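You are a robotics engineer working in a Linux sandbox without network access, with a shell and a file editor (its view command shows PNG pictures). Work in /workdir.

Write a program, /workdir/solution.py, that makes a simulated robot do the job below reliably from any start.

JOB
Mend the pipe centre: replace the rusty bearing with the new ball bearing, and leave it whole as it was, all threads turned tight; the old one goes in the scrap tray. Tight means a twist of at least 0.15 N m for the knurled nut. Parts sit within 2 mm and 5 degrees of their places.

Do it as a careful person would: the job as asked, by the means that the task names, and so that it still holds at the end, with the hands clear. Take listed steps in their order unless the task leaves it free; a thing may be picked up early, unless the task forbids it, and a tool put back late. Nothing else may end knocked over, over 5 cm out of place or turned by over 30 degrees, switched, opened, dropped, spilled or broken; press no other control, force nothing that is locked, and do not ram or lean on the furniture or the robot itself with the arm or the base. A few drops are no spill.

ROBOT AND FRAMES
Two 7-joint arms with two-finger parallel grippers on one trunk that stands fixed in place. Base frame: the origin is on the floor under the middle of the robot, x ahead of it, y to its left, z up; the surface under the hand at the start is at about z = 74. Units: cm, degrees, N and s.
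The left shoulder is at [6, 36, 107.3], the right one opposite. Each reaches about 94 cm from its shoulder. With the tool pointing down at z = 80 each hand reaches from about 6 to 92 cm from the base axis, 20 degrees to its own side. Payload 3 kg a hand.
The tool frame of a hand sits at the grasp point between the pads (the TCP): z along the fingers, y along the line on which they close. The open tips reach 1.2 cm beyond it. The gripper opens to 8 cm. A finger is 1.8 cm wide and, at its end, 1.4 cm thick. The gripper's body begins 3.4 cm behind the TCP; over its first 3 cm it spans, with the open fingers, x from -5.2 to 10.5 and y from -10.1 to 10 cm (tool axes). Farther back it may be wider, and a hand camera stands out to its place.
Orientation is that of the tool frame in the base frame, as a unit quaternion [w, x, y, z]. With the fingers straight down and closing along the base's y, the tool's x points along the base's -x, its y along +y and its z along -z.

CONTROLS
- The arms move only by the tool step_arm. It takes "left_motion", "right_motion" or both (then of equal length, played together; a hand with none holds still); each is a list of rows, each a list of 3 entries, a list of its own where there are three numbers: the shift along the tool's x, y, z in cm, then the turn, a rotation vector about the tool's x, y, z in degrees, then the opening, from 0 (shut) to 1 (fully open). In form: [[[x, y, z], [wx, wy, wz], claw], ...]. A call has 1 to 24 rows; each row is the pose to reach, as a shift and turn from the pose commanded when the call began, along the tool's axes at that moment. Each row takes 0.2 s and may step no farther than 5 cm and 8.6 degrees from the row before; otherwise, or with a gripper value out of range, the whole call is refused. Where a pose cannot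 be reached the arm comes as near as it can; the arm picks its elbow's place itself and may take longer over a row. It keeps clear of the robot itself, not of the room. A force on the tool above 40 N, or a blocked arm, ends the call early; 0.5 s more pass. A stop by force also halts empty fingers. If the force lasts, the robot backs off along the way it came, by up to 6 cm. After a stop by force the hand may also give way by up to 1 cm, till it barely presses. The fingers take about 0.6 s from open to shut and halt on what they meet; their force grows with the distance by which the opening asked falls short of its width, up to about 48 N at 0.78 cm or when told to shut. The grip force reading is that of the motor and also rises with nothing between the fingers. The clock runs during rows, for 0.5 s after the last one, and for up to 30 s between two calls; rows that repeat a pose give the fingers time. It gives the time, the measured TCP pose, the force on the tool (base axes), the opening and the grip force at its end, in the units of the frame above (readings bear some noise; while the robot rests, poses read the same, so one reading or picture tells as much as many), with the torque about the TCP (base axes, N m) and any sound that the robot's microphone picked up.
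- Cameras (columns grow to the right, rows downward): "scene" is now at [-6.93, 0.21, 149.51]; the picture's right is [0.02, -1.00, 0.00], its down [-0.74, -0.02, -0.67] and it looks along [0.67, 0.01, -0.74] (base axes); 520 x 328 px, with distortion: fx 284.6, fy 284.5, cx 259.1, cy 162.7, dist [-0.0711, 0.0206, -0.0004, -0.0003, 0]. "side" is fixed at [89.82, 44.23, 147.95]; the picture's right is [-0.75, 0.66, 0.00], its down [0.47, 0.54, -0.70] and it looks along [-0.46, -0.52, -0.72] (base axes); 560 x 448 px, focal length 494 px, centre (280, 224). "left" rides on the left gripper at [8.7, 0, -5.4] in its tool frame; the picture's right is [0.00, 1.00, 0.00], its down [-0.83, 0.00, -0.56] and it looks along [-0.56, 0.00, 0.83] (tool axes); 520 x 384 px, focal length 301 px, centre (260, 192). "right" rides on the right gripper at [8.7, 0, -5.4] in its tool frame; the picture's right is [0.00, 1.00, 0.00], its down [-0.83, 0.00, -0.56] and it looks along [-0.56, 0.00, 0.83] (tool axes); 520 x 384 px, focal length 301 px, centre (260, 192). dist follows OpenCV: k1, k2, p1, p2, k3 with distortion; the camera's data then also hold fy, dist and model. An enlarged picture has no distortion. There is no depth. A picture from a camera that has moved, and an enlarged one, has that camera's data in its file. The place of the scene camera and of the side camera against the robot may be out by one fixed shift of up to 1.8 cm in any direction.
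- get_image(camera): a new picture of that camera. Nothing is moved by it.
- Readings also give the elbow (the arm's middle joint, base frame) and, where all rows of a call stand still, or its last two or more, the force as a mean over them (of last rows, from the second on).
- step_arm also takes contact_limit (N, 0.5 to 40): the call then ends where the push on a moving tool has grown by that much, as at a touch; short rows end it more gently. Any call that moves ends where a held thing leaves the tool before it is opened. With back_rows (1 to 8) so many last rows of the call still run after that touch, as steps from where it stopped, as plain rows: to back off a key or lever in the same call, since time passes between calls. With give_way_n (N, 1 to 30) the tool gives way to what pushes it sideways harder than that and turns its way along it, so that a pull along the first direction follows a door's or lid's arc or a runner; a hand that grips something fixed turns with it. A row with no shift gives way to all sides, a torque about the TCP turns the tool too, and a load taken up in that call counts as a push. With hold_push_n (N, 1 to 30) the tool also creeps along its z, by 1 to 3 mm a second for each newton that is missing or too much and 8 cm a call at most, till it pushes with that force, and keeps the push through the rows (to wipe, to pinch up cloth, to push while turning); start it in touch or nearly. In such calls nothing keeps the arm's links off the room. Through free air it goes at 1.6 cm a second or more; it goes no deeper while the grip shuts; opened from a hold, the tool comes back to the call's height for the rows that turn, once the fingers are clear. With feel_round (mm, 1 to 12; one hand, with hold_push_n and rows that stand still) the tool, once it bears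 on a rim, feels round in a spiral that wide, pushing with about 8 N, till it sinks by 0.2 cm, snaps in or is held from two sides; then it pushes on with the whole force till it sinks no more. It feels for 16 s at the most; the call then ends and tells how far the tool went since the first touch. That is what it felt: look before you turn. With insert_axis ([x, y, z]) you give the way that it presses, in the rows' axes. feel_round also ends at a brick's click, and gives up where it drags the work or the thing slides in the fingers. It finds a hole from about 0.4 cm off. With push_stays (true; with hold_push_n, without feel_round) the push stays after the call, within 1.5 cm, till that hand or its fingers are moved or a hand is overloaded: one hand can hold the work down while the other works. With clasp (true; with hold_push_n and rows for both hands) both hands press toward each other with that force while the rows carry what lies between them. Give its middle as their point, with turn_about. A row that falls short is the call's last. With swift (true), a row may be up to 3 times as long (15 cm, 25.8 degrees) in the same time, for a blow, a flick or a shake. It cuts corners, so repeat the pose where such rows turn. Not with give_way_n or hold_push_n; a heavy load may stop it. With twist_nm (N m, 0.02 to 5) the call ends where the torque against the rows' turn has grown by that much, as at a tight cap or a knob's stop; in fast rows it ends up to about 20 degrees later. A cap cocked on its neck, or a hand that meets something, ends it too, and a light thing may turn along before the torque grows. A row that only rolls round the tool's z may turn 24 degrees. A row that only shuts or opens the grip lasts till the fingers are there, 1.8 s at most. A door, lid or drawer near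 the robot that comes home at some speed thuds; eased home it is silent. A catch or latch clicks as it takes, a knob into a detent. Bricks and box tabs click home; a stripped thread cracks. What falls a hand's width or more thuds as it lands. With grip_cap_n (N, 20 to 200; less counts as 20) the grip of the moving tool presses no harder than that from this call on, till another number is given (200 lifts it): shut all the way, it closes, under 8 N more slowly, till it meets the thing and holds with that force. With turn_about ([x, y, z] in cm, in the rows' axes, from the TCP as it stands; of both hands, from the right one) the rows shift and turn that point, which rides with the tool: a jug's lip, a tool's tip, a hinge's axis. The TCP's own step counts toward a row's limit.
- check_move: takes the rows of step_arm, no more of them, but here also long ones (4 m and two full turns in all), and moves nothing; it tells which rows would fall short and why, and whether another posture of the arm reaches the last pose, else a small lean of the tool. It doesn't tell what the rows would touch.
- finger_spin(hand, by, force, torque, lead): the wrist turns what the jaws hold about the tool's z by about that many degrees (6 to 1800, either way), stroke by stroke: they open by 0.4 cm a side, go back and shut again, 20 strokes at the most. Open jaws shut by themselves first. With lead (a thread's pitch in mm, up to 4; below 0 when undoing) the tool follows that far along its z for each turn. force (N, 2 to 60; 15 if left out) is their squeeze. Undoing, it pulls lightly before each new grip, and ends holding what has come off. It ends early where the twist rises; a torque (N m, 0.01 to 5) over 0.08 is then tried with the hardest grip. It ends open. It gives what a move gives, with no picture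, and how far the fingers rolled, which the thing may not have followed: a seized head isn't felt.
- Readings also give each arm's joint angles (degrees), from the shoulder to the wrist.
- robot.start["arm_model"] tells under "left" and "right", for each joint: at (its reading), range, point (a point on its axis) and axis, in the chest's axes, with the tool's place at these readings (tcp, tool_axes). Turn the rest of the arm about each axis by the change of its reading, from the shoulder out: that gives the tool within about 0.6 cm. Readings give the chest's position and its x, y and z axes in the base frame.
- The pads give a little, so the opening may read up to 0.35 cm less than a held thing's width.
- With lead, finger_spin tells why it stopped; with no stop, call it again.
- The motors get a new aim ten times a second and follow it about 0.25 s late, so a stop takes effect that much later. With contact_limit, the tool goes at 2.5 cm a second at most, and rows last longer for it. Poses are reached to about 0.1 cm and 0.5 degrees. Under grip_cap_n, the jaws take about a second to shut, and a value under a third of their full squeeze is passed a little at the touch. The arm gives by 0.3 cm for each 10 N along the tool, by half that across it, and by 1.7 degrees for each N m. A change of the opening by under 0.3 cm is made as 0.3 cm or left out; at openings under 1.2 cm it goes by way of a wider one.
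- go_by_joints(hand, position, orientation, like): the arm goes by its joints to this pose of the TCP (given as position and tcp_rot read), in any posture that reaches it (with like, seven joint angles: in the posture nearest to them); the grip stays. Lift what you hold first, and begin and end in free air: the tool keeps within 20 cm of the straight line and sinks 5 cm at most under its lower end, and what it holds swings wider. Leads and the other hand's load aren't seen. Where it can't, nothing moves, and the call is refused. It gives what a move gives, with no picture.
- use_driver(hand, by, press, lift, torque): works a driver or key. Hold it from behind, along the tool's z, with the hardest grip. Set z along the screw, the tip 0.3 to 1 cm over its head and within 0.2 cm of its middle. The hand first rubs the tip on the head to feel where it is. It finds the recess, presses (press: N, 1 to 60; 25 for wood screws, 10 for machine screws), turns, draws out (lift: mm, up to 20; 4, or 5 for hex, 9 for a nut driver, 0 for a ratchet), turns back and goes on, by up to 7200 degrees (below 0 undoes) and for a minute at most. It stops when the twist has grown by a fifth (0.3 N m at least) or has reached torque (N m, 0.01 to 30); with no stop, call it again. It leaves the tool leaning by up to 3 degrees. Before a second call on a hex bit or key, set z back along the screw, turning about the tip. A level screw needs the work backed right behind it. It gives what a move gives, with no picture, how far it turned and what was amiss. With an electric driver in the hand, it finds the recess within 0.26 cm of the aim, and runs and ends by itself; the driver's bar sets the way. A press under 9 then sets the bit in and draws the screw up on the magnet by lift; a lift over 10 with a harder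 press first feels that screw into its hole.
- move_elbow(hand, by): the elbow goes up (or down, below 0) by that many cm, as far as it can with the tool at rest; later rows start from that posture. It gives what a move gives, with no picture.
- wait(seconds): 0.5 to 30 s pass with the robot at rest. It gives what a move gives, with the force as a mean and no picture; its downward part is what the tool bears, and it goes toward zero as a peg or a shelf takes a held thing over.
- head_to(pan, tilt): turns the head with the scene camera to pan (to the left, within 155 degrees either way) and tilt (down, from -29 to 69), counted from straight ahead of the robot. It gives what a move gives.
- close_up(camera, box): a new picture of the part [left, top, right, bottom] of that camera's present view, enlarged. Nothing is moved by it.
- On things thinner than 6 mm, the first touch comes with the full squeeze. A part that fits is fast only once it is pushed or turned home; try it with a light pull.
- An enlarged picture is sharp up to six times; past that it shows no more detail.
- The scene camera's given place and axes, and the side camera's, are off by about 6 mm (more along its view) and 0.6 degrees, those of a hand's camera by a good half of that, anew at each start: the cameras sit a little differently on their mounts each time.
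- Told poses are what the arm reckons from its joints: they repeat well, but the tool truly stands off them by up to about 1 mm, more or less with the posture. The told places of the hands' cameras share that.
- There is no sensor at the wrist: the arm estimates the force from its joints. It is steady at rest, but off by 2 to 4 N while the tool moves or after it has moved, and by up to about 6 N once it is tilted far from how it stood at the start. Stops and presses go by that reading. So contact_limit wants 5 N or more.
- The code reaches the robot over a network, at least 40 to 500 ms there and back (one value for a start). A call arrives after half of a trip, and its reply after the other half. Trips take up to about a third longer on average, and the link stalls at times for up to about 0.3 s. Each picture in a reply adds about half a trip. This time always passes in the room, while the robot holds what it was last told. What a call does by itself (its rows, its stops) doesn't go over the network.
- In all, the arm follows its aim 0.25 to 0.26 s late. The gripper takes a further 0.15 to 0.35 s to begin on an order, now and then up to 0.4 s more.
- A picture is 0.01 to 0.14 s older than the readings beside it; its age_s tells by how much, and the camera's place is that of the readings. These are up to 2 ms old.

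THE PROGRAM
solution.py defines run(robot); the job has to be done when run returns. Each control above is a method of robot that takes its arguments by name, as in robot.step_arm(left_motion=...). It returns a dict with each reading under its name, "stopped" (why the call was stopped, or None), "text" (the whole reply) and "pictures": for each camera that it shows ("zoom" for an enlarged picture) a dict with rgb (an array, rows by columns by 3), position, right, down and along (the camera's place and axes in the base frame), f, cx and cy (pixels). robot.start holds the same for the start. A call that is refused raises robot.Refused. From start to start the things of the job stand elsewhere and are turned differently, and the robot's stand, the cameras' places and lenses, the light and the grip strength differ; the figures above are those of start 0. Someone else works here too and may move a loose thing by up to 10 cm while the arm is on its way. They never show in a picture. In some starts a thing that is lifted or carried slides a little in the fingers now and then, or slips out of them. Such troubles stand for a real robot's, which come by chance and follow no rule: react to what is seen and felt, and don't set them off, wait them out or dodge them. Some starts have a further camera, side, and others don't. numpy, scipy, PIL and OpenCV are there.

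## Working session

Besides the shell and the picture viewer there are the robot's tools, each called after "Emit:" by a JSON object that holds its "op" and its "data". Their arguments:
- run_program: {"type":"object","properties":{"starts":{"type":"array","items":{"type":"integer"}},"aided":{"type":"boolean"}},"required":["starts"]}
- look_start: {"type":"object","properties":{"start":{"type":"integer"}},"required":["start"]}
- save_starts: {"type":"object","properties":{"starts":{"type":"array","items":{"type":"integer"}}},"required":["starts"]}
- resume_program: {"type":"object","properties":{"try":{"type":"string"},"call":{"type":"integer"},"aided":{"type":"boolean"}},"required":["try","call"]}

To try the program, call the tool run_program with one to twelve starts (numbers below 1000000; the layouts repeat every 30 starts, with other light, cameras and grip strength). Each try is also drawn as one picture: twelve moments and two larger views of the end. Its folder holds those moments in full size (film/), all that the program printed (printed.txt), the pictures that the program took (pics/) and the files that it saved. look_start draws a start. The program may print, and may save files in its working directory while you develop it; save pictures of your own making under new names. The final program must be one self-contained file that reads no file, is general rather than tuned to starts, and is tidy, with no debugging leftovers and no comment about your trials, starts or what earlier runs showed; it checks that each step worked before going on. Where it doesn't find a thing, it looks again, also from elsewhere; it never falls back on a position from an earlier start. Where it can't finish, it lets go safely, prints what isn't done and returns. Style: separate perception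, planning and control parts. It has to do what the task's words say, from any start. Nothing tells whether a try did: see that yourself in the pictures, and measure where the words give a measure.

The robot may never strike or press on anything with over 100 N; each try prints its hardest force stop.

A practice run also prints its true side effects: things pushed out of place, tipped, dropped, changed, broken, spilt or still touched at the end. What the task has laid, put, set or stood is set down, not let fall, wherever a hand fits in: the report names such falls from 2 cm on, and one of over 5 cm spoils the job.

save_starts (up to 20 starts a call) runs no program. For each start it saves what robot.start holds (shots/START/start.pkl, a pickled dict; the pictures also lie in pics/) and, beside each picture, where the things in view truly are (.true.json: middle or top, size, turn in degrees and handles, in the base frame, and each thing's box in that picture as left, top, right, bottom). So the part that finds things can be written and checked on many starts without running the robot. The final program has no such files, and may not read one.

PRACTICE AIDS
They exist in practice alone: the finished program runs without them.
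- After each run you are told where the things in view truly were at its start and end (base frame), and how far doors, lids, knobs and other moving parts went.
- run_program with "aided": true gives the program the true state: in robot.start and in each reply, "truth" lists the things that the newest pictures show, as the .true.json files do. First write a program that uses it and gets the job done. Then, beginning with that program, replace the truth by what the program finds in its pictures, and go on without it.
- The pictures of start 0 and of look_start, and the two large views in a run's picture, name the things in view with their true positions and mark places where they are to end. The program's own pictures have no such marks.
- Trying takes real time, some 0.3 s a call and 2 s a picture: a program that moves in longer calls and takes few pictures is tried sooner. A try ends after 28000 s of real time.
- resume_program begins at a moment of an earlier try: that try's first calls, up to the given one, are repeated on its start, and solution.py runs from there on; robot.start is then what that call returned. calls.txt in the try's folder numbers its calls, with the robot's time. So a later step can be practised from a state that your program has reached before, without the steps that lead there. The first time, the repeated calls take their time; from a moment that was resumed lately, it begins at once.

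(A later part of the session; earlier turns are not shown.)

```bash
cd /workdir; cat src/c_scene.py src/d_plan.py
```

```text
# ---------------------------------------------------------------------------
# Perception: colours, boxes and the search for parts
# ---------------------------------------------------------------------------

# Logarithms of red and of blue over green, less those of the table's mat.
COLOURS = {"mat": (0.0, 0.0), "grey": (0.14, 0.15), "navy": (-0.14, 0.33), "azure": (-0.43, 0.38),
           "red": (1.13, 0.04), "rust": (0.6, -0.16), "brass": (0.3, -0.6)}


def tones(view):
    """For each pixel: red over green, blue over green and brightness, as logarithms."""
    logs = np.log(view.rgb + 4)
    return np.dstack([logs[..., 0] - logs[..., 1], logs[..., 2] - logs[..., 1], logs.mean(axis=2)])


def mat_tone(view):
    """The tone of the table's mat, in a view that it fills for the most part."""
    pixels = tones(view)[::3, ::3].reshape(-1, 3)
    tone = np.median(pixels[pixels[:, :2].sum(axis=1) < np.percentile(pixels[:, :2].sum(axis=1), 60)], axis=0)
    return np.median(pixels[np.linalg.norm(pixels[:, :2] - tone[:2], axis=1) < 0.08], axis=0)


def colour_masks(view, mat):
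    """Sorts the pixels by colour. Light grey ones also count as white."""
    relative = tones(view) - mat
    nearest = np.argmin([np.linalg.norm(relative[..., :2] - c, axis=2) for c in COLOURS.values()], axis=0)
    masks = {name: (nearest == index).astype(np.uint8) for index, name in enumerate(COLOURS)}
    masks["white"] = masks["grey"] & (relative[..., 2] > 0.2)
    return masks


def opened(mask, size):
    return cv2.morphologyEx(mask, cv2.MORPH_OPEN, np.ones((size, size), np.uint8))


def patches(mask):
    """The pixels of each patch in a mask, the largest patch first."""
    count, labels, stats, _ = cv2.connectedComponentsWithStats(mask)
    order = 1 + np.argsort(-stats[1:count, cv2.CC_STAT_AREA])
    return [np.argwhere(labels == label)[:, ::-1] for label in order[:8]]


def silhouette(view, points):
    mask = np.zeros(view.rgb.shape[:2], np.uint8)
    hull = cv2.convexHull(np.round(16 * np.clip(view.project(points), -3000, 3000)).astype(np.int32))
    return cv2.fillConvexPoly(mask, hull, 1, shift=4)


def ground_outline(view, pixels):
    """The outline on the table that lies under or behind these pixels."""
    return cv2.convexHull(view.on_level(pixels, TABLE)[:, :2].astype(np.float32))[:, 0]


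def depth_in(polygon, place):
    """How far a place lies inside a polygon; below 0 outside it."""
    return cv2.pointPolygonTest(polygon, (float(place[0]), float(place[1])), True)


def find_box(view, masks, box, allowed):
    """The box's place and turn, from the patch of its colour that it explains best."""
    best, best_share = None, 0.5
    for pixels in patches(opened(masks[box.colour], 3))[:5]:
        middle = view.on_level(pixels.mean(axis=0), TABLE + 0.6 * box.size[2])
        if len(pixels) < 0.25 * box.size[0] * box.size[1] * view.scale(middle) ** 2 or not allowed(middle):
            continue
        patch = np.zeros(view.rgb.shape[:2], np.uint8)
        patch[pixels[:, 1], pixels[:, 0]] = 1
        gain = patch.astype(np.float32) - masks["mat"]

        def moved(step):
            return replace(box, centre=middle[:2] + step[:2], yaw=10 * step[2])

        def loss(step):
            return -cv2.sumElems(gain * silhouette(view, moved(step).corners()))[0] / len(pixels)

        start = min((np.array([0, 0, yaw / 10]) for yaw in range(-90, 90, 15)), key=loss)
        result = minimize(loss, start, method="Nelder-Mead", options={
            "initial_simplex": start + np.vstack([np.zeros(3), np.eye(3)]), "xatol": 0.05, "maxfev": 120})
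        if -result.fun > best_share:
            best, best_share = moved(result.x), -result.fun
    return best


def resting(part, place, floor, lean=0, heading=0):
    """The part's pose as it touches a floor at a place."""
    axis = leaning(lean, heading)
    return Pose(np.array([*place[:2], floor + part.depth(axis)]), axis)


def colour_share(view, mask, part, pose):
    """How much of the part's picture lies in a colour's mask."""
    inside = silhouette(view, body(part, pose)) > 0
    return float(mask[inside].mean()) if inside.any() else 0.0


def looks_smooth(view, part, pose):
    """Whether the part's picture is free of edges other than its own, its bores aside."""
    scale = view.scale(pose.centre)
    inside = silhouette(view, body(part, pose))
    for mark in part.marks:
        if mark.height * (view.eye - pose.centre) @ pose.axis > 0:
            inside[silhouette(view, body(replace(part, profile=((mark.radius, mark.height),)), pose)) > 0] = 0
    for x, y in view.project(placed(outline(part, pose, view, spacing=0.05)[0], pose)):
        cv2.circle(inside, (int(x), int(y)), int(max(3, 0.15 * scale)), 0, -1)
    slopes = np.hypot(*np.gradient(np.log(view.rgb.mean(axis=2) + 15))) * scale
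    return inside.any() and np.mean(slopes[inside > 0] > 1) < 0.22


def righted(part, pose):
    """The same pose, with its axis upward if the part is alike from both ends."""
    return pose.overturned if part.reversible and pose.axis[2] < 0 else pose


def propped(part, pose):
    """Whether the part could not stay in this pose without something to lean on."""
    return all(abs(pose.lean - rest) > 10 for rest in part.rests)


def recognise(view, mask, part, rounds, reach, possible):
    """The part's pose in a close view, or None.

    rounds holds lists of guesses, the likeliest list first; a good fit ends the search.
    possible(part, pose) tells whether the part could rest like that.
    """
    fits = []
    for guesses in rounds:
        snapped = [snap(view, part, guess, reach, None if part.mirrors else mask) for guess in guesses]
        for guess in sorted(snapped, key=lambda pose: -pose.quality)[:4]:
            pose = refine([view], part, guess, (0.5, 0.5, 0.3), 8.0, 0.3)
            if (pose.quality > 0.45 and possible(part, pose) and colour_share(view, mask, part, pose) > 0.2
                    and (not part.mirrors or looks_smooth(view, part, pose))):
                fits.append(righted(part, pose))
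        if any(pose.quality > (0.66 if part.mirrors else 0.72) for pose in fits):
            break
    return max(fits, key=lambda pose: pose.quality - 0.1 * propped(part, pose), default=None)


def loose_guesses(view, part, pose, floors):
    """Rounds of guesses for a loose part that shows near a pose: as it is, flat, on its side, propped up."""
    def guesses(leans, step):
        poses = [resting(part, pose.centre, floor, lean, heading) for floor in floors for lean in leans
                 for heading in range(0, 360 if lean % 180 else 1, step)
                 if not (part.reversible and (lean, heading) >= (90, 180))]
        return [replace(p, centre=view.on_level(view.project(pose.centre), p.centre[2])) for p in poses]

    flat = [lean for lean in part.rests if lean % 180 == 0]
    sideways = [guesses([lean], 15) for lean in part.rests if lean not in flat]
    return [[pose], guesses(flat, 360), *sideways, guesses((22, 50, 72), 45), guesses((130, 158), 45)]


def either_way(part, pose, fit_from, doubt=0.0):
    """The result of fit_from(pose), or, for a nut that lies flat, that for its other way up if this fits better.

    By doubt the fit with the nut's top face upward has to be the better one.
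    """
    if part is not NUT or abs(pose.axis[2]) < 0.9:
        return fit_from(pose)
    ways = [(fit_from(pose), 0.03), (fit_from(pose.overturned), 0.0)]
    return max(ways, key=lambda way: way[0].quality + way[1] - doubt * (way[0].lean < 10))[0]


def on_spindle(view, mask, part, guess, bench):
    """The part's pose on the spindle in a close view, or None."""
    upright = bench.along_spindle(part)

    def on_axis(way):
        return max((refine([view], part, replace(pose, axis=way.axis), (0.06, 0.06, 0.3), 0.3, 0.15)
                    for pose in upright[::2]), key=lambda pose: pose.quality)

    if part is NUT:
        pose = either_way(part, upright[0], on_axis, doubt=0.06)
        if pose.quality > 0.45:
            return pose
    askew = [replace(pose, axis=leaning(15, heading)) for pose in upright[::2] for heading in range(0, 360, 90)]
    return recognise(view, mask, part, [[guess], upright, askew], 0.3, bench.possible)


def settled(view, part, pose, floors):
    """A more exact pose for a part that evidently rests on one of these floors, with nothing to prop it."""
    lean = min(part.rests, key=lambda rest: abs(rest - pose.lean))
    rest = min((resting(part, pose.centre, floor, lean, pose.heading) for floor in floors),
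               key=lambda guess: abs(guess.centre[2] - pose.centre[2]))
    if abs(lean - pose.lean) > 8 or abs(rest.centre[2] - pose.centre[2]) > 0.6:
        return pose

    def fit_from(guess):
        def arrange(unknowns):
            return Pose(guess.centre + [*unknowns[:2], 0], turn(unknowns[2] * UP) @ guess.axis)

        unknowns, quality = fit([view], part, arrange, (1.0, 1.0, 5.0), 0.12)
        return replace(arrange(unknowns), quality=quality)

    rest.centre = view.on_level(view.project(pose.centre), rest.centre[2])
    better = either_way(part, rest, fit_from)
    return better if better.quality > pose.quality - 0.15 else pose


def spot(view, mask, part, bench):
    """Places in a wide view where the part may be, as standing poses, the likeliest first."""
    mask = mask.copy()
    for points in bench.known_bodies(part):
        mask[silhouette(view, points) > 0] = 0
    seeds = np.argwhere(mask)[:, ::-1]
    found = []
    for level in FLOORS:
        cells, counts = np.unique(np.round(view.on_level(seeds, level + part.half)[:, :2] / 2),
                                  axis=0, return_counts=True)
        for place, count in zip(2 * cells, counts):
            pose = resting(part, place, level)
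            if count > 0.4 * view.scale(pose.centre) ** 2 and level in bench.floors(place):
                pose = snap(view, part, pose, 1.3)
                share = colour_share(view, mask, part, pose)
                if share > 0.15:
                    found.append(replace(pose, quality=pose.quality + min(share, 0.4)))
    best = []
    for pose in sorted(found, key=lambda pose: -pose.quality):
        if all(np.linalg.norm(pose.centre[:2] - other.centre[:2]) > part.radius + 2 for other in best):
            best.append(pose)
    return best


# ---------------------------------------------------------------------------
# Planning: where things are, and how a hand gets at them
# ---------------------------------------------------------------------------

STUD_TIP = TABLE + 12.6
STUD_RADIUS = 0.85
NUT_FREE = TABLE + 13.2  # the nut's middle where its thread begins
SKY = TABLE + 14.7       # hands and their loads travel above this height
PITCH = 0.15
LEAFLET_SLOPE, LEAFLET_HEIGHT = 2.75, 27.0
FINGER_TIP = 1.2
TILTS = tuple(range(-50, 31, 5))   # the hand's tilts that keep its body and camera off the table
GRASP_TILTS = (-50, -40, -30, -15, 0, 10, 20, 30)
CAMERA_PLACE = np.array([8.7, 0.0, -5.4])
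SHOULDERS = {"left": np.array([6.0, 36.0]), "right": np.array([6.0, -36.0])}
REACH = 78.5             # from a shoulder, with the tool pointing down near the table
CELL, MAP_CORNER, MAP_SHAPE = 0.25, np.array([0.0, -80.0]), (640, 480)


def pointing_down(yaw=0.0, tilt=0.0):
    """The tool's axes. At yaw 0 its camera is on the robot's side; a tilt above 0 lowers the camera."""
    return turn(yaw * UP) @ np.diag([-1.0, 1.0, -1.0]) @ turn([0, -tilt, 0])


def yaw_of(axes):
    return float(np.degrees(np.arctan2(-axes[0, 1], axes[1, 1])))


def angle_between(axes, other):
    return float(np.degrees(Rotation.from_matrix(axes.T @ other).magnitude()))


def block(xs, ys, zs):
    """Points all through a block, given by its spans."""
    spans = [np.linspace(a, b, int(abs(b - a) / 0.7) + 2) for a, b in (xs, ys, zs)]
    return np.stack(np.meshgrid(*spans), axis=-1).reshape(-1, 3)


def hand_shape(opening):
    """Points of a hand in its tool frame."""
    inner = opening / 2
    finger = np.vstack([block((-0.9, 0.9), (inner, inner + 1.4), (FINGER_TIP, -1.0)),
                        block((-1.1, 1.1), (inner + 0.3, inner + 2.2), (-1.0, -2.0)),
                        block((-1.2, 1.2), (inner + 0.3, inner + 3.0), (-2.0, -3.4))])
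    housing = [block((back, 3.4), (-10.2, 10.2), (z, z))
               for back, z in ((-3.6, -3.2), (-5.2, -4.5), (-5.2, -7.0), (-5.2, -10.0))]
    wrist = [block((-6.0, 6.0), (-6.0, 6.0), (z, z)) for z in (-11.0, -16.0, -22.0)]
    camera = block((7.0, 10.5), (-2.2, 2.2), (-4.4, -9.0))
    return np.vstack([finger, finger * [1, -1, 1], *housing, *wrist, camera])


def by_cost(ranked):
    return [choice for cost, choice in sorted(ranked, key=lambda pair: pair[0]) if np.isfinite(cost)]


def in_reach(side, place):
    return np.linalg.norm(place[:2] - SHOULDERS[side]) < REACH


def toward(side, place, z):
    """The point at height z that is nearest to a place and within an arm's easy reach."""
    offset = place[:2] - SHOULDERS[side]
    length = np.clip(np.linalg.norm(offset), 33.0, REACH - 0.15 * max(z - 90, 0))
    return np.array([*(SHOULDERS[side] + length * unit(offset)), z])


class Bench:
    """What is known of the table and of the things on it."""

    def __init__(self, table, leaflet, holder):
        self.table, self.leaflet = table, leaflet
        self.boxes = {HOLDER.colour: holder}
        self.poses = {}

    @property
    def spindle(self):
        return self.boxes[HOLDER.colour].centre

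    def seat(self, part):
        return Pose(np.array([*self.spindle, TABLE + part.seat]))

    def on_spindle(self, pose):
        return np.linalg.norm(pose.centre[:2] - self.spindle) < 0.8

    def along_spindle(self, part):
        """The poses that a part may have between its seat and the spindle's tip."""
        return [Pose(np.array([*self.spindle, z]))
                for z in np.arange(TABLE + part.seat, STUD_TIP + part.half + 0.2, 0.2)]

    def open_ground(self, place):
        return depth_in(self.table, place) > 0 > depth_in(self.leaflet, place)

    def floor(self, place):
        return TABLE + max([box.floor for box in self.boxes.values() if box.distance(place) < 0], default=0)

    def floors(self, place, doubt=2.0):
        """The surfaces that may lie under a place that is only roughly known."""
        if not self.open_ground(place):
            return set()
        levels = {TABLE + box.floor for box in self.boxes.values() if box.distance(place) < doubt}
        covered = any(box.distance(place) < -doubt for box in self.boxes.values())
        return levels if covered else levels | {TABLE}

    def in_tray(self, pose):
        tray = self.boxes.get(TRAY.colour)
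        return tray is not None and tray.distance(pose.centre) < -1.5 and pose.centre[2] < TABLE + 2.5

    def nearness_to_tray(self, place, wanted):
        """By how much a place is nearer to the tray than wanted."""
        return max(0.0, wanted - self.boxes[TRAY.colour].distance(place)) if TRAY.colour in self.boxes else 0.0

    def fixture_height(self, places):
        """How high the holder, its lugs and the bare spindle stand above the table at these places."""
        holder = self.boxes[HOLDER.colour]
        lugs = replace(holder, size=(3.0, 13.8, 1.2))
        from_axis = np.linalg.norm(places[..., :2] - self.spindle, axis=-1)
        return np.max([box.size[2] * (box.distance(places) < 0) for box in (holder, lugs)]
                      + [(OLD.seat - OLD.half) * (from_axis < OLD.radius),
                         (STUD_TIP - TABLE) * (from_axis < STUD_RADIUS)], axis=0)

    def possible(self, part, pose):
        """Whether a part could rest in this pose."""
        if self.on_spindle(pose):
            return TABLE + part.seat - 0.5 < pose.centre[2] < STUD_TIP + part.half + 0.6
        core = body(part, pose, shrink=0.7)
        foot = pose.centre[2] - part.depth(pose.axis)
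        return (np.all(core[:, 2] > TABLE - 0.3 + self.fixture_height(core))
                and foot < max(self.floors(pose.centre, part.radius + 2), default=0) + 0.8)

    def known_bodies(self, without):
        """Points round each of the things that might be taken for a part."""
        axis = Pose(np.array([*self.spindle, TABLE + HOLDER.floor]))
        spindle = [body(OLD, axis), body(OLD, self.seat(OLD)), [[*self.spindle, STUD_TIP + 0.5]]]
        leaflet = np.column_stack([self.leaflet, np.full(len(self.leaflet), TABLE)])
        return ([np.vstack(spindle), np.vstack([leaflet, leaflet - [0.7, 0, 0]])]
                + [body(part, pose, -0.2) for part, pose in self.poses.items() if part is not without])

    def heights(self, without):
        """A map of how high everything but one part stands."""
        x, y = np.meshgrid(*(MAP_CORNER[k] + CELL * np.arange(MAP_SHAPE[1 - k]) for k in (0, 1)))
        places = np.dstack([x, y])
        behind = cv2.fillConvexPoly(np.zeros(MAP_SHAPE, np.uint8),
                                    np.round((self.leaflet - MAP_CORNER) / CELL).astype(np.int32), 1)
        layers = [self.fixture_height(places),
                  np.minimum(np.cumsum(behind, axis=1) * behind * CELL * LEAFLET_SLOPE, LEAFLET_HEIGHT)]
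        for box in self.boxes.values():
            distance = box.distance(places)
            layers.append(np.where(distance < -0.8, box.floor, box.size[2]) * (distance < 0))
        for part, pose in self.poses.items():
            if part is not without:
                radius = part.radius if pose.lean < 10 else np.hypot(part.radius, part.half)
                top = pose.centre[2] + part.depth(-pose.axis) - TABLE
                layers.append(top * (np.linalg.norm(places - pose.centre[:2], axis=2) < radius))
        return (TABLE + np.max(layers, axis=0)).astype(np.float32)

    def skyline(self, without, margin):
        """A function that tells how high things stand within a margin of some points."""
        size = 2 * round(margin / CELL) + 1
        grown = cv2.dilate(self.heights(without), cv2.getStructuringElement(cv2.MORPH_ELLIPSE, (size, size)))

        def height_at(points):
            cells = np.round((points[:, :2] - MAP_CORNER) / CELL).astype(int)
            column, row = np.clip(cells, 0, np.array(MAP_SHAPE[::-1]) - 1).T
            return grown[row, column]

        return height_at

    def crowding(self, without):
        """A function that tells how tight it is for some points: 0 if free, infinite if they touch."""
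        skylines = [(self.skyline(without, margin), cost)
                    for margin, cost in ((0.25, np.inf), (0.75, 60.0), (1.75, 25.0))]
        return lambda points: next(
            (cost for skyline, cost in skylines if np.any(points[:, 2] < skyline(points))), 0.0)

    def room_at(self, place, part):
        """How far a place is from the nearest thing but this part."""
        return min([box.distance(place) for box in self.boxes.values()]
                   + [np.linalg.norm(place[:2] - pose.centre[:2]) - other.radius
                      for other, pose in self.poses.items() if other is not part]
                   + [-depth_in(self.leaflet, place), depth_in(self.table, place) - 2])

    def waits_well(self, part, side):
        """Whether a part stands upright on the table, out of the way and within an arm's reach."""
        pose = self.poses[part]
        return pose.lean < 5 and self.room_at(pose.centre, part) > 5 and in_reach(side, pose.centre)

    def free_spots(self, part, sides, wanted):
        """Places on the bare table that these arms reach, the best first: near, with the room wanted."""
        ranked = []
        for place in np.mgrid[-28:-7:2.0, -36:37:2.0].reshape(2, -1).T + self.spindle:
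            room = self.room_at(place, part)
            stretch = max(np.linalg.norm(place - SHOULDERS[side]) for side in sides)
            if room > 6.5 and place[0] > 32 and stretch < REACH - 2:
                ranked.append((np.linalg.norm(place - self.spindle) + 2 * max(0, wanted - room)
                               + 2 * max(0, stretch - (REACH - 15)) + self.nearness_to_tray(place, 20), place))
        return by_cost(ranked)


@dataclass
class Target:
    """A pose of the tool at a part, and how far the fingers open there."""
    position: np.ndarray
    yaw: float
    tilt: float
    opening: float

    @property
    def axes(self):
        return pointing_down(self.yaw, self.tilt)

    def hand_points(self):
        return self.position + hand_shape(self.opening) @ self.axes.T

    def raised_to(self, z):
        return replace(self, position=np.array([*self.position[:2], z]))

    def clear_of(self, floor):
        """The same, but high enough for the finger tips to stay off a floor."""
        tips = FINGER_TIP * np.cos(np.radians(self.tilt)) + 0.9 * abs(np.sin(np.radians(self.tilt)))
        return self.raised_to(max(self.position[2], floor + tips + 0.08))


def plan_calibration(bench, side):
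    """Poses from which a hand's camera sees the nut on the spindle from all round."""
    crowding = bench.crowding(NUT)
    inward = 1 if side == "right" else -1
    low = SKY + FINGER_TIP
    targets = [Target(toward(side, bench.spindle, z), inward * yaw, 0, 8.0)
               for z, yaw in ((SKY + 7, 0), (low, -75), (low, 180), (low, 90), (low, 0))]
    return [target for target in targets if np.isfinite(crowding(target.hand_points()))]


def plan_looks(bench, part, pose):
    """Poses above a part from which the hand's camera has a free sight of it, the best first."""
    crowding = bench.crowding(part)
    ranked = []
    for yaw in range(-135, 181, 45):
        target = Target(pose.centre, yaw, 0, part.opening).raised_to(SKY + FINGER_TIP)
        sight = np.linspace(pose.centre, target.position + target.axes @ CAMERA_PLACE, 40)
        hidden = not bench.on_spindle(pose) and crowding(sight) > 50
        ranked.append((crowding(target.hand_points()) / 2 + 100 * hidden + 0.3 * abs(yaw), target))
    return by_cost(ranked)


def lean_left(axis):
    """How near to upright a part can be set down that has this axis in the tool frame."""
    lean = np.degrees(np.arctan2(axis[0], -axis[2]))
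    return max(0.0, lean + TILTS[0], -lean - TILTS[-1])


def plan_grasps(bench, part, pose):
    """Ways to take a part across its diameter without touching anything else, the best first.

    A part that is not upright is taken with a tilt that helps to stand it up.
    """
    if bench.on_spindle(pose) and abs(pose.axis[2]) > 0.97:
        return [Target(pose.centre + part.grip * UP, 0, 0, part.opening)]
    crowding = bench.crowding(part)
    floor = pose.centre[2] - part.depth(pose.axis)
    yaws = [(pose.heading + way + 180) % 360 - 180 for way in (0, 180)]
    waist = pose.centre + np.mean([z for r, z in part.profile if r == part.radius]) * pose.axis
    if abs(pose.axis[2]) > 0.94:
        yaws += range(-165, 181, 15)
    point = pose.centre + part.grip * UP if pose.lean < 20 else waist + 0.3 * UP
    ranked = []
    for yaw, tilt, opening in product(yaws, GRASP_TILTS, (part.opening, 2 * part.radius + 0.9)):
        target = Target(point, yaw, tilt, opening).clear_of(floor)
        axis = pose.axis @ target.axes
        turning = min(map(lean_left, (axis, -axis) if part.reversible else (axis,)))
        cost = 3 * abs(tilt) if pose.lean < 20 else 0.7 * abs(tilt) + 4 * turning
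        cost += 0.15 * abs(yaw) + 5 * (part.opening - opening) + 300 * max(abs(axis[1]) - 0.05, 0)
        ranked.append((cost + crowding(target.hand_points()), target))
    return by_cost(ranked)


def resting_target(part, held, place, floor, yaw, tilt):
    """The tool's pose at which a held part touches a floor; held is its pose in the tool frame."""
    axes = pointing_down(yaw, tilt)
    centre = np.array([*place[:2], floor + part.depth(axes @ held.axis)])
    return Target(centre - axes @ held.centre, yaw, tilt, part.opening).clear_of(floor)


def plan_set_downs(bench, part, held, place):
    """Ways to set a held part down at a place, the best first: nearly upright, else on its side."""
    crowding = bench.crowding(part)
    floor = bench.floor(place)
    ranked = []
    for yaw, tilt in product(range(-150, 181, 30), TILTS):
        target = resting_target(part, held, place, floor, yaw, tilt)
        lean = righted(part, Pose(place, target.axes @ held.axis)).lean
        cost = 3 * lean if lean < 33 else 200 + 8 * abs(lean - 90)
        ranked.append((cost + abs(tilt) + 0.1 * abs(yaw) + crowding(target.hand_points()), target))
    return by_cost(ranked)


def plan_low_way(bench, side, part, held, start, target):
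    """Where to bring a held part down, well short of the tray, so that it goes on just above the rim."""
    skyline = bench.skyline(part, 1.75)
    shape = np.vstack([hand_shape(2 * part.radius), body(part, held)]) @ target.axes.T
    low = TABLE + TRAY.size[2] + 0.8 - shape[:, 2].min()
    stations = [start[:2] + step for step in np.mgrid[-16:17:2.0, -16:17:2.0].reshape(2, -1).T]
    for station in by_cost([(np.linalg.norm(station - start[:2]) + 3 * bench.nearness_to_tray(station, 14), station)
                            for station in stations if in_reach(side, station)]):
        way = np.linspace([*station, low], target.raised_to(low).position, 30)
        if all(np.all(low + shape[:, 2] > skyline(place + shape) + 0.7) for place in way):
            return way[0]
    return target.raised_to(low).position


def plan_mounting(bench, part, held):
    """The tool's axes and position at which a held part stands upright in its place on the spindle."""
    axes = pointing_down()
    axis = axes @ held.axis
    if Pose(held.centre, axis).lean > 2.0:
        axes = turn(np.degrees(np.cross(axis, UP))) @ axes
    centre = np.array([*bench.spindle, NUT_FREE]) if part is NUT else bench.seat(part).centre
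    return centre - axes @ held.centre, axes
```

```bash
cd /workdir; cat src/e_control.py
```

```text
# ---------------------------------------------------------------------------
# Control: cameras and arms
# ---------------------------------------------------------------------------

WRIST_MIDDLE = -45.0     # the middle of the last joint's range
PARKED = {"left": np.array([42.0, 42.0, 105.0]), "right": np.array([42.0, -42.0, 105.0])}
LOOKOUT = TABLE + 30.0   # a hand at this height passes over the leaflet


class Trouble(Exception):
    """A step went wrong in a way that another attempt may put right."""


class Failure(Exception):
    """The job cannot be finished."""


class Camera:
    """A camera that is fixed, or rides on an arm."""

    def __init__(self, robot, name, picture, arm=None):
        self.robot, self.name, self.arm = robot, name, arm
        self.mount, self.mat = np.zeros(6), None
        self.model = View(picture)
        position, axes = self.carrier()
        self.offset, self.heading = (self.model.eye - position) @ axes, axes.T @ self.model.axes

    def carrier(self):
        return (self.arm.position, self.arm.axes) if self.arm else (np.zeros(3), np.eye(3))

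    def enlarge(self, corner, size):
        box = [int(round(v)) for v in (*corner, *(corner + size))]
        return self.robot.close_up(camera=self.name, box=box)["pictures"]["zoom"]

    def close(self, point, half):
        """An enlarged view that reaches half cm above and below a point."""
        position, axes = self.carrier()
        model = self.model
        model.eye, model.axes = position + axes @ self.offset, axes @ self.heading
        size = model.size * np.clip(2 * half * model.scale(point) / model.size[1], 1 / 6, 1)
        corner = np.clip(model.project(point) - size / 2, 0, model.size - size)
        return View(self.enlarge(corner, size), self.mount)

    def wide(self):
        """All that a hand's camera sees, but for the rows that show the fingers."""
        picture = self.enlarge(np.zeros(2), self.model.size)
        return View({**picture, "rgb": picture["rgb"][:int(0.71 * self.model.size[1])]}, self.mount)

    def colours(self, view):
        """The view's colour masks. The camera's first view tells it the colour of the mat."""
        if self.mat is None:
            self.mat = mat_tone(view)
        return colour_masks(view, self.mat)


class Arm:
    """One arm with its gripper and camera."""

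    def __init__(self, robot, side):
        self.robot, self.side = robot, side
        self.read(robot.start)
        self.opening = min(self.width, 8.0)
        self.load = None     # the part in the fingers
        self.held = None     # its pose in the tool frame
        self.posture = list(robot.start[f"{side}_joint angles"])
        self.camera = Camera(robot, side, robot.start["pictures"][side], self)

    def read(self, reply):
        w, *xyz = reply[f"{self.side}_tcp_rot"]
        self.axes = Rotation.from_quat([*xyz, w]).as_matrix()
        self.position = np.array(reply[f"{self.side}_position"], float)
        self.width = reply[f"{self.side}_gripper_width"]
        self.torque = reply[f"{self.side}_wrist_torque"][2]
        self.wrist = reply[f"{self.side}_joint angles"][6]
        self.elbow = np.array(reply[f"{self.side}_elbow"], float)
        return reply

    def order(self, control, **arguments):
        try:
            return self.read(getattr(self.robot, control)(**arguments))
        except self.robot.Refused as refusal:
            raise Trouble(f"the {self.side} arm refused a move: {refusal}") from None

    def step(self, rows, **options):
        """Plays rows of shift and turn. Tells whether a touch ended them."""
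        motion = [[[float(v) for v in shift], [float(v) for v in rotation], self.opening / 8]
                  for shift, rotation in rows]
        stopped = self.order("step_arm", **{f"{self.side}_motion": motion}, **options)["stopped"] or ""
        if self.load and stopped:
            self.order("wait", seconds=1.0)
        if self.load and not self.grips(self.load):
            part, self.load = self.load, None
            raise Trouble(f"the {part.name} slipped out of the fingers")
        return bool(stopped) and "left the tool" not in stopped

    def grips(self, part):
        return abs(self.width - 2 * part.radius + 0.1) < 0.35

    def set_opening(self, opening):
        if opening != self.opening:
            self.opening, self.load = opening, None
            self.step([(np.zeros(3), np.zeros(3))], grip_cap_n=200)

    def swing_to(self, position, axes):
        """The turn about the vertical to a pose, the way round that suits the wrist, and its angle there."""
        inward = 1 if self.side == "right" else -1
        there, here = (np.degrees(np.arctan2(*(p[:2] - SHOULDERS[self.side])[::-1]))
                       for p in (position, self.position))
        short = yaw_of(axes) - yaw_of(self.axes)
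        ways = [(swing, self.wrist + inward * (there - here - swing))
                for swing in (short - 360, short, short + 360)]
        return min(ways, key=lambda way: abs(way[1] - WRIST_MIDDLE) + 0.05 * abs(way[0]))

    def rows_to(self, position, axes, pace):
        swing = self.swing_to(position, axes)[0]
        rest = Rotation.from_matrix(self.axes.T @ turn(-swing * UP) @ axes).as_rotvec(degrees=True)
        shift = (position - self.position) @ self.axes
        count = int(max(np.linalg.norm(shift) / pace, (abs(swing) + np.linalg.norm(rest)) / 8)) + 1
        turns = [self.axes.T @ turn(swing * k / count * UP) @ self.axes @ turn(rest * k / count)
                 for k in range(1, count + 1)]
        return [(shift * k / count, Rotation.from_matrix(rotation).as_rotvec(degrees=True))
                for k, rotation in enumerate(turns, 1)]

    def glide(self, position, axes=None, pace=None, touch=None):
        """Moves straight to a pose, by pace cm a row. Tells whether a touch of that many N ended it."""
        axes = self.axes if axes is None else axes
        pace = pace or (1.2 if self.load else 3.0)
        for _ in range(8):
            rows = self.rows_to(position, axes, pace)
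            if self.step(rows[:22], **({"contact_limit": touch} if touch else {})):
                if touch:
                    return True
                raise Trouble(f"the {self.side} arm met something on its way")
            if len(rows) <= 22 and np.linalg.norm(position - self.position) < 0.6:
                return False
        raise Trouble(f"the {self.side} arm does not get where it should")

    def descend(self, position, axes, beyond, pace=0.4):
        """Goes down to a pose and so far beyond it, the last stretch slowly. Tells whether a touch ended it."""
        if self.position[2] > position[2] + 1.2 and self.glide(position + 0.8 * UP, axes, pace, touch=10):
            return True
        return self.glide(position - beyond * UP, axes, pace=0.15, touch=10)

    def reaches(self, target):
        """Whether the arm gets to a target from where it is, by way of the height of travel."""
        swing, wrist = self.swing_to(target.position, target.axes)
        if abs(wrist - WRIST_MIDDLE) > 150:
            return False
        above = target.raised_to(max(target.position[2], self.travel_height(target.axes))).position
        poses = [(self.position + share * (above - self.position), pointing_down(yaw_of(self.axes) + share * swing))
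                 for share in np.linspace(0, 1, 8)] + [(above, target.axes), (target.position, target.axes)]
        motion, last = [], np.zeros(3)
        for position, axes in poses:
            rotation = Rotation.from_matrix(self.axes.T @ axes).as_rotvec(degrees=True)
            last = min(rotation, rotation - 360 * unit(rotation), key=lambda way: np.linalg.norm(way - last))
            motion.append([((position - self.position) @ self.axes).tolist(), last.tolist(), self.opening / 8])
        return "fall short" not in self.robot.check_move(**{f"{self.side}_motion": motion})["text"]

    def first_reachable(self, targets):
        for target in targets[:25]:
            if self.reaches(target):
                return target
        raise Trouble(f"the {self.side} hand finds no free way there")

    def load_pose(self):
        return Pose(self.position + self.axes @ self.held.centre, self.axes @ self.held.axis)

    def holds_upright(self):
        """Whether the held part stands upright while the tool points down."""
        return righted(self.load, Pose(self.position, pointing_down() @ self.held.axis)).lean < 6

    def travel_height(self, axes):
        """How high the tool has to be for the hand and its load to pass over the spindle."""
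        lowest = (hand_shape(8.0) @ axes.T)[:, 2].min()
        if self.load:
            lowest = min(lowest, (axes @ self.held.centre)[2] - self.load.depth(axes @ self.held.axis))
        return SKY - lowest

    def rise(self, z):
        if self.position[2] < z - 0.3:
            self.glide(np.array([*self.position[:2], z]), pace=1.0)

    def travel(self, position, axes):
        """Goes to a pose: up if need be, across with the tool pointing down, and down as far as asked."""
        if np.linalg.norm(position[:2] - self.position[:2]) < 1.5 and angle_between(axes, self.axes) < 8:
            self.glide(np.array([*position[:2], max(position[2], self.position[2])]), axes)
        else:
            height = max(map(self.travel_height, (self.axes, pointing_down(), axes)))
            above = np.array([*position[:2], max(position[2], height)])
            self.rise(height)
            self.turn_to(pointing_down(yaw_of(self.axes)))
            self.glide(above, pointing_down(yaw_of(axes)))
            self.turn_to(axes)
        if self.position[2] > position[2] + 0.3 and self.glide(position, axes, pace=0.5, touch=12):
            raise Trouble(f"the {self.side} hand came down on something")

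    def turn_to(self, axes):
        if angle_between(axes, self.axes) > 1:
            self.glide(self.position, axes)

    def over(self, place, axes):
        """Goes to the height of travel over a place."""
        self.travel(np.array([*place[:2], self.travel_height(axes)]), axes)

    def park(self):
        """Takes the hand to its own side, and the arm into a plain posture out of the head's sight."""
        place = PARKED[self.side]
        if np.linalg.norm(self.position - place) < 2:
            return
        with suppress(Trouble):
            self.rise(SKY + 6)
            self.travel(place, pointing_down())
        if np.linalg.norm(self.position - place) > 2:
            self.glide(place)
        awkward = abs(self.elbow[1] - SHOULDERS[self.side][1]) > 10 or angle_between(self.axes, pointing_down()) > 5
        if awkward and not self.load:
            with suppress(Trouble):
                self.order("go_by_joints", hand=self.side, position=place.tolist(),
                           orientation=[0.0, 0.0, 1.0, 0.0], like=self.posture)

    def spin(self, degrees, force):
        """Turns the nut in the fingers along its thread, till that many degrees or a stop."""
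        way = np.sign(degrees)
        for _ in range(10):
            reply = self.order("finger_spin", hand=self.side, by=float(way * min(abs(degrees), 1800)),
                               force=force, lead=float(way * 10 * PITCH))
            degrees -= reply["fingers rolled"]
            if reply["stopped"] or way * degrees < 30:
                break
        self.opening = self.width

    def twist(self):
        """Turns what the fingers hold clockwise till it resists, lets go, and gives the twist in N m."""
        self.set_opening(0.0)
        at_rest = self.torque
        for _ in range(12):
            self.step([(np.zeros(3), 1.5 * UP), (np.zeros(3), 3.0 * UP)])
            if self.torque - at_rest > 0.4:
                break
        loaded = self.torque
        self.set_opening(NUT.opening)
        return loaded - self.torque

    def feel_round(self):
        """Feels for the way down with a part that bears on a rim."""
        self.step([(np.zeros(3), np.zeros(3))] * 2, hold_push_n=10, feel_round=3)
```

```bash
cd /workdir; cat src/f_job.py
```

```text
# ---------------------------------------------------------------------------
# Control: looking about
# ---------------------------------------------------------------------------

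class Workplace:
    """The arms and cameras, and what they have found out about the bench."""

    def __init__(self, robot):
        self.robot = robot
        self.arms = {side: Arm(robot, side) for side in SHOULDERS}
        self.scene = self.bench = self.fitter = None

    def use(self, side):
        """An arm, once the other one is out of its way."""
        for other in self.arms.values():
            if other.side != side:
                other.park()
        return self.arms.get(side)

    def arm_for(self, place, sides=()):
        """An arm that reaches a place: one of these if possible, else the nearer one."""
        return self.use(min(SHOULDERS, key=lambda side: (
            not (side in sides and in_reach(side, place)), np.linalg.norm(place[:2] - SHOULDERS[side]))))

    def overview(self, place=(58.0, 0.0), half=33.0):
        """The head's view of the bench round a place, with both arms out of the way."""
        self.use(None)
        view = self.scene.close(np.array([*place[:2], TABLE]), half)
        return view, self.scene.colours(view)

    def map_bench(self, view, masks):
        """The table, the leaflet and the holder as the head sees them, or None."""
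        table = ground_outline(view, patches(opened(masks["mat"], 3))[0])
        outlines = [ground_outline(view, pixels) for pixels in patches(opened(masks["white"], 3))]
        leaflet = next((o for o in outlines if o[:, 0].min() > 50 and abs(o[:, 1].mean()) < 40), None)
        if leaflet is None:
            return None
        bench = Bench(table, leaflet, None)
        holder = find_box(view, masks, HOLDER, lambda p: bench.open_ground(p) and depth_in(table, p) > 8)
        return holder and Bench(table, leaflet, holder)

    def note_boxes(self, view, masks):
        """Notes where the tray and the carton stand, if the view shows them."""
        for box in (TRAY, CARTON):
            found = find_box(view, masks, box, self.bench.open_ground)
            if found and np.mean(view.shows(view.project(found.corners()))) > 0.7:
                self.bench.boxes[box.colour] = found

    def survey(self):
        """Finds the things of the job, and calibrates the cameras on the pipe centre's nut."""
        for pan, tilt in ((0, 48), (-12, 42), (12, 54)):
            self.robot.head_to(pan=pan, tilt=tilt)
            self.scene = Camera(self.robot, "scene", self.robot.get_image(camera="scene")["pictures"]["scene"])
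            view, masks = self.overview()
            self.bench = self.map_bench(view, masks)
            if self.bench:
                break
        else:
            raise Failure("the pipe centre is not to be seen")
        rough = self.bench.spindle
        self.fitter = "right" if in_reach("right", rough) else "left"
        for side in sorted(SHOULDERS, key=lambda side: side == self.fitter):
            self.calibrate(self.use(side))
        holder = self.bench.boxes[HOLDER.colour]
        self.scene.mount[:3] = np.array([*(holder.centre - rough), 0]) @ view.told_axes
        view.remount(self.scene.mount)
        self.bench.table += holder.centre - rough
        self.bench.leaflet += holder.centre - rough
        self.note_boxes(view, masks)
        self.bench.poses = {part: self.bench.seat(part) for part in (NUT, CONE, OLD)}
        if CARTON.colour in self.bench.boxes:
            self.bench.poses[NEW] = resting(NEW, self.bench.boxes[CARTON.colour].centre, TABLE + CARTON.floor)

    def calibrate(self, arm):
        """Looks at the nut from several heights and sides, for the camera's error and the spindle's axis."""
        bench = self.bench
        arm.set_opening(8.0)
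        for offset in ((0, 0), (-4, 4), (-4, -4)):
            arm.travel(toward(arm.side, bench.spindle + offset, LOOKOUT), pointing_down())
            view = arm.camera.wide()
            holder = find_box(view, arm.camera.colours(view), HOLDER,
                              lambda place: np.linalg.norm(place[:2] - bench.spindle) < 8)
            if holder is None:
                continue
            bench.boxes[HOLDER.colour] = holder
            nut = bench.seat(NUT)
            views = [arm.camera.close(nut.centre, 4.0)]
            for target in plan_calibration(bench, arm.side):
                arm.glide(target.position, target.axes)
                views.append(arm.camera.close(nut.centre, 2.8))
            mount, nut = calibrate(views, NUT, nut)
            if nut.quality > 0.4:
                arm.camera.mount = mount
                bench.boxes[HOLDER.colour] = replace(holder, centre=nut.centre[:2])
                return
        raise Failure(f"the {arm.side} hand's camera does not find the nut on the pipe centre")

    def glance(self, arm):
        """A wide view from where a hand is."""
        view = arm.camera.wide()
        masks = arm.camera.colours(view)
        self.note_boxes(view, masks)
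        return view, masks

    def look_at(self, arm, part, guess, reach):
        """The part's pose as a hand sees it within reach of a guess, or None. It is noted either way."""
        bench = self.bench
        view = arm.camera.close(guess.centre, part.radius + part.half + reach + 0.6)
        mask = arm.camera.colours(view)[part.colour]
        floors = bench.floors(guess.centre, reach + 1) or {TABLE}
        if bench.on_spindle(guess):
            pose = on_spindle(view, mask, part, guess, bench)
        else:
            pose = recognise(view, mask, part, loose_guesses(view, part, guess, floors), reach, bench.possible)
            pose = pose and settled(view, part, pose, floors)
        bench.poses.pop(part, None)
        if pose:
            bench.poses[part] = pose
        return pose

    def inspect(self, arm, part, guess):
        """Takes a hand over a guess, and looks at the part from there."""
        target = arm.first_reachable(plan_looks(self.bench, part, guess))
        arm.travel(target.position, target.axes)
        return self.look_at(arm, part, guess, 3.0)

    def look_at_load(self, arm):
        """Measures how the held part sits in the fingers."""
        part, pose = arm.load, arm.load_pose()
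        view = arm.camera.close(pose.centre, part.radius + part.half + 0.8)
        slid = [replace(pose, centre=pose.centre - drop * UP) for drop in (0.0, 0.3, 0.6)]
        swung = [replace(guess, axis=turn(angle * arm.axes[:, 1]) @ guess.axis)
                 for guess in slid for angle in (-30, -15, 15, 30)]
        for guesses, lean in ((slid, 1.5), (slid + swung, 8.0)):
            fits = [either_way(part, guess, lambda way: refine([view], part, way, (0.15, 0.15, 0.3), lean, 0.2))
                    for guess in guesses]
            seen = max(fits, key=lambda fitted: fitted.quality)
            if seen.quality > 0.55:
                break
        if seen.quality < 0.4:
            raise Trouble(f"the {part.name} does not sit in the fingers as it should")
        arm.held = Pose((seen.centre - arm.position) @ arm.axes, seen.axis @ arm.axes)

    def outlooks(self, place):
        """Wide views, one after another: of a place, of the whole bench, and of all round the holder."""
        spindle = self.bench.spindle
        for camera, station, half in (("hand", place[:2] - (8, 0), 0), ("head", place, 17), ("head", spindle, 36),
                                      ("hand", spindle + (4, 0), 0), ("hand", spindle + (-2, 18), 0),
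                                      ("hand", spindle + (-2, -18), 0), ("hand", spindle + (-26, 0), 0)):
            if camera == "head":
                view, masks = self.overview(station, half)
                self.note_boxes(view, masks)
                yield view, masks
            else:
                arm = self.arm_for(station, [self.fitter])
                arm.rise(SKY + 8)
                arm.travel(toward(arm.side, station, LOOKOUT), pointing_down())
                yield self.glance(arm)

    def search(self, part, place):
        """Looks for a part that is not where it was thought to be, beginning at a place."""
        bench = self.bench
        if np.linalg.norm(place[:2] - bench.spindle) < 6:
            if self.inspect(self.use(self.fitter), part, bench.seat(part)):
                return
        tried, faint = [], []

        def shows_at(guess):
            if sum(np.linalg.norm(guess.centre[:2] - old) < 1.5 for old in tried) < 2:
                tried.append(guess.centre[:2])
                with suppress(Trouble):
                    return self.inspect(self.arm_for(guess.centre, [self.fitter]), part, guess)
            return None

        for view, masks in self.outlooks(place):
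            guesses = spot(view, masks[part.colour], part, bench)[:4]
            faint += guesses
            if any(shows_at(guess) for guess in guesses if guess.quality > 0.45):
                return
        if any(map(shows_at, sorted(faint, key=lambda guess: -guess.quality)[:14])):
            return
        if not self.inspect(self.use(self.fitter), part, bench.seat(part)):
            raise Failure(f"the {part.name} is nowhere to be seen")


# ---------------------------------------------------------------------------
# Control: the job
# ---------------------------------------------------------------------------

ATTEMPTS = 16
TIGHT = 0.25             # N m: well over the twist that the job asks for


class Job(Workplace):
    """Takes the pipe centre apart and puts it together again."""

    def take(self, arm, part):
        """Picks a part up. It is looked at once more from close by, in case it has been moved."""
        pose, target = self.aim_at(arm, part)
        above = target.raised_to(min(arm.position[2], arm.travel_height(target.axes)))
        arm.travel(above.position, target.axes)
        arm.descend(target.position, target.axes, 0.0)
        if arm.position[2] > target.position[2] + 0.3:
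            raise Trouble(f"the fingers do not get down to the {part.name}")
        between = np.array([1, 0, 1])
        held = Pose((pose.centre - arm.position) @ arm.axes * between, unit(pose.axis @ arm.axes * between))
        if part is NUT and self.bench.on_spindle(pose):
            arm.spin(-(360 * max(NUT_FREE - pose.centre[2], 0) / PITCH + 540), 35)
        arm.set_opening(0.0)
        if not arm.grips(part):
            raise Trouble(f"the fingers missed the {part.name}")
        arm.load, arm.held = part, held
        del self.bench.poses[part]
        if arm.glide(arm.position + 1.5 * UP, pace=0.3, touch=18):
            arm.set_opening(target.opening)
            raise Trouble(f"the {part.name} does not come free")
        if self.bench.on_spindle(pose):
            arm.rise(arm.travel_height(arm.axes))

    def aim_at(self, arm, part):
        """Brings the open hand near a part. Gives the part's pose, and the tool's for gripping it."""
        pose = self.inspect(arm, part, self.bench.poses[part])
        for _ in range(4):
            if pose is None:
                raise Trouble(f"the {part.name} is not where it was")
            target = arm.first_reachable(plan_grasps(self.bench, part, pose))
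            arm.set_opening(target.opening)
            if self.bench.on_spindle(pose) or abs(target.tilt) > 15 or pose.lean > 10:
                return pose, target
            arm.travel(target.position + 4.5 * UP, target.axes)
            before, pose = pose, self.look_at(arm, part, pose, 1.5)
            if pose and np.linalg.norm(pose.centre - before.centre) < 0.5 and pose.axis @ before.axis > 0.99:
                floor = pose.centre[2] - part.depth(pose.axis)
                moved = replace(target, position=target.position + pose.centre - before.centre)
                return pose, moved.clear_of(floor)
        raise Trouble(f"the {part.name} does not stay in one place")

    def lower(self, arm, aim, slack, on_spindle=False):
        """Lowers the held part till it rests. aim() gives the tool's pose for that as the part now sits."""
        for attempt in range(4):
            position, axes = aim()
            arm.travel(np.array([*position[:2], arm.position[2]]), axes)
            if on_spindle:
                arm.glide(np.array([*position[:2], arm.position[2]]), axes)
            touched = arm.descend(position, axes, 0.35, pace=0.25 if on_spindle else 0.5)
            self.look_at_load(arm)
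            if arm.position[2] - aim()[0][2] < (slack if touched else 0.15):
                return
            if on_spindle and attempt in (1, 2):
                arm.feel_round()
        raise Trouble(f"the {arm.load.name} does not go down to its place")

    def release(self, arm):
        """Lets go of the part, and gives its pose as it is then seen from above."""
        part, pose = arm.load, arm.load_pose()
        arm.set_opening(part.opening)
        self.bench.poses[part] = pose
        if pose.lean > 10 or arm.axes[2, 2] > -0.98:
            return self.inspect(arm, part, pose)
        arm.rise(SKY + FINGER_TIP if self.bench.on_spindle(pose) else arm.position[2] + 5)
        return self.look_at(arm, part, pose, 1.5)

    def set_down(self, arm, place, target):
        """Sets the held part down at the place below it, with the tool turned as at the target."""
        part, floor = arm.load, self.bench.floor(place)

        def aim():
            return resting_target(part, arm.held, place, floor, target.yaw, target.tilt).position, target.axes

        self.lower(arm, aim, 0.6)
        pose = self.release(arm)
        if pose is None:
            raise Trouble(f"the {part.name} is not where it was set down")
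        return pose

    def ground_is(self, arm, colour, place, half):
        """Whether a hand sees nothing but one colour round a place."""
        view, masks = self.glance(arm)
        square = block((-half, half), (-half, half), (0, 0)) + [*place, self.bench.floor(place)]
        patch = silhouette(view, square)
        if arm.load:
            patch[silhouette(view, body(arm.load, arm.load_pose(), -0.3)) > 0] = 0
        return patch.any() and masks[colour][patch > 0].mean() > 0.94

    def bare_spot(self, arm, sides):
        """Carries the held part over a place that these arms reach and that is seen to be bare."""
        taken = []
        for _ in range(4):
            spots = [place for place in self.bench.free_spots(arm.load, sides, 12 if arm.holds_upright() else 19)
                     if all(np.linalg.norm(place - other) > 8 for other in taken)]
            if not spots:
                break
            arm.over(spots[0], pointing_down())
            if self.ground_is(arm, "mat", spots[0], 4.0):
                return spots[0]
            taken.append(spots[0])
        raise Trouble("there is no free place on the table")

    def set_aside(self, arm, sides=()):
        """Sets the held part down on a free spot, as nearly upright as can be."""
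        place = self.bare_spot(arm, {arm.side, *(sides or [self.fitter])})
        self.look_at_load(arm)
        target = arm.first_reachable(plan_set_downs(self.bench, arm.load, arm.held, place))
        arm.over(target.position, target.axes)
        self.set_down(arm, place, target)

    def scrap(self, arm):
        """Carries the old bearing low over the tray's rim, and sets it down in the middle."""
        bench = self.bench
        self.look_at_load(arm)
        for _ in range(4):
            place = self.tray().centre
            self.use(arm.side)
            target = arm.first_reachable(plan_set_downs(bench, OLD, arm.held, place))
            low = plan_low_way(bench, arm.side, OLD, arm.held, arm.position, target)
            arm.travel(low, target.axes)
            arm.glide(target.raised_to(low[2]).position, target.axes)
            if self.ground_is(arm, TRAY.colour, place, 3.0):
                break
            del bench.boxes[TRAY.colour]
            arm.travel(np.array([*low[:2], LOOKOUT]), pointing_down())
            self.glance(arm)
        else:
            raise Trouble("the tray is not where it was")
        pose = self.set_down(arm, place, target)
        arm.rise(SKY + FINGER_TIP)
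        self.glance(arm)
        if not bench.in_tray(pose):
            raise Trouble("the old bearing does not lie in the tray")

    def tray(self):
        if TRAY.colour not in self.bench.boxes:
            for _ in self.outlooks(self.bench.spindle):
                if TRAY.colour in self.bench.boxes:
                    break
            else:
                raise Failure("the scrap tray is nowhere to be seen")
        return self.bench.boxes[TRAY.colour]

    def mount(self, arm):
        """Puts the held part on the spindle; the nut is then screwed down."""
        bench, part = self.bench, arm.load
        arm.over(bench.spindle, pointing_down())
        self.look_at_load(arm)
        if not arm.holds_upright():
            raise Trouble(f"the {part.name} is not upright in the fingers")
        self.lower(arm, lambda: plan_mounting(bench, part, arm.held), 0.2, on_spindle=True)
        if part is NUT:
            arm.load = None
            self.screw_down(arm)
            arm.rise(SKY + FINGER_TIP)
            pose = self.look_at(arm, part, bench.seat(part), 0.3)
        else:
            pose = self.release(arm)
        if pose is None or pose.lean > 4 or np.linalg.norm(pose.centre - bench.seat(part).centre) > 0.18:
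            raise Trouble(f"the {part.name} does not sit in its place")

    def screw_down(self, arm):
        """Runs the nut down its thread, and turns it till it is felt to be tight."""
        seat = self.bench.seat(NUT).centre[2]
        height = NUT_FREE
        for _ in range(6):
            arm.spin(360 * max(height - seat, 0) / PITCH + 180, 20)
            arm.set_opening(NUT.opening)
            pose = self.look_at(arm, NUT, self.bench.seat(NUT), 0.3)
            if pose is None or pose.lean > 10 or pose.centre[2] > max(height - 0.1, seat + 0.15):
                raise Trouble("the nut does not run down its thread")
            height = pose.centre[2]
            arm.glide(np.array([*self.bench.spindle, height + NUT.grip]), pointing_down())
            if height < seat + 0.15 and arm.twist() > TIGHT:
                return
        raise Trouble("the nut does not come tight")

    def let_go(self, arm):
        """Frees a hand after trouble. What it still holds is lowered till it touches, on a free spot if it can."""
        if arm.load:
            part = arm.load
            try:
                self.bare_spot(arm, [arm.side])
            except Trouble:
                pass
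            for _ in range(3):
                if arm.load and arm.glide(np.array([*arm.position[:2], TABLE + 1.0]), pace=0.5, touch=12):
                    break
            self.bench.poses.pop(part, None)
        arm.set_opening(max(arm.width + 1.0, 5.0) if arm.width < 7 else 8.0)
        arm.rise(SKY + FINGER_TIP)

    def bring(self, part, sides, finish=None):
        """Has one of these arms pick a part up and finish with it, and tries again after trouble.

        A part that is not upright, or that only the other arm reaches, is first stood on a free spot.
        With nothing to finish, the part is left on such a spot.
        """
        place, trouble = self.bench.spindle, None
        for _ in range(ATTEMPTS):
            arm = None
            try:
                if part not in self.bench.poses:
                    self.search(part, place)
                if finish is None and self.bench.waits_well(part, self.fitter):
                    return
                place = self.bench.poses[part].centre
                arm = self.arm_for(place, sides())
                self.take(arm, part)
                upright = arm.holds_upright()
                if finish and arm.side in sides() and (upright or part is OLD):
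                    return finish(arm)
                self.set_aside(arm, sides())
                if not upright:
                    arm.park()
            except Trouble as error:
                trouble = error
                print(f"Trying again: {trouble}.")
                if arm:
                    place = self.recover(arm)
        raise Failure(trouble or f"the {part.name} cannot be stood upright")

    def recover(self, arm):
        """Empties a hand and takes it clear. Gives the place where it let go."""
        for _ in range(2):
            with suppress(Trouble):
                self.let_go(arm)
                break
        place = arm.position
        with suppress(Trouble):
            arm.park()
        return place

    def check_scrap(self):
        """Makes sure that the old bearing still lies in the tray."""
        view, masks = self.overview()
        self.note_boxes(view, masks)
        if not any(self.bench.in_tray(pose) for pose in spot(view, masks[OLD.colour], OLD, self.bench)[:1]):
            self.bring(OLD, self.tray_sides, self.scrap)

    def tray_sides(self):
        place = self.tray().centre
        return ([side for side in SHOULDERS if in_reach(side, place)]
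                or [min(SHOULDERS, key=lambda side: np.linalg.norm(place - SHOULDERS[side]))])

    def steps(self):
        def fitter():
            return [self.fitter]

        return [("find the pipe centre", self.survey),
                ("take the nut off", lambda: self.bring(NUT, fitter)),
                ("take the cone head off", lambda: self.bring(CONE, fitter)),
                ("put the rusty bearing in the scrap tray", lambda: self.bring(OLD, self.tray_sides, self.scrap)),
                ("fit the new bearing", lambda: self.bring(NEW, fitter, self.mount)),
                ("put the cone head back", lambda: self.bring(CONE, fitter, self.mount)),
                ("screw the nut on tight", lambda: self.bring(NUT, fitter, self.mount)),
                ("check the scrap tray", self.check_scrap),
                ("take the hands clear", lambda: self.use(None))]


def run(robot):
    job = Job(robot)
    steps = job.steps()
    for index, (_, step) in enumerate(steps):
        try:
            step()
        except (Trouble, Failure, robot.Refused) as error:
            for arm in job.arms.values():
                job.recover(arm)
            print(f"Stopped: {error}. Not done: {'; '.join(name for name, _ in steps[index:])}.")
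            return
    print("The pipe centre is mended and its nut is tight; the rusty bearing lies in the scrap tray.")
```

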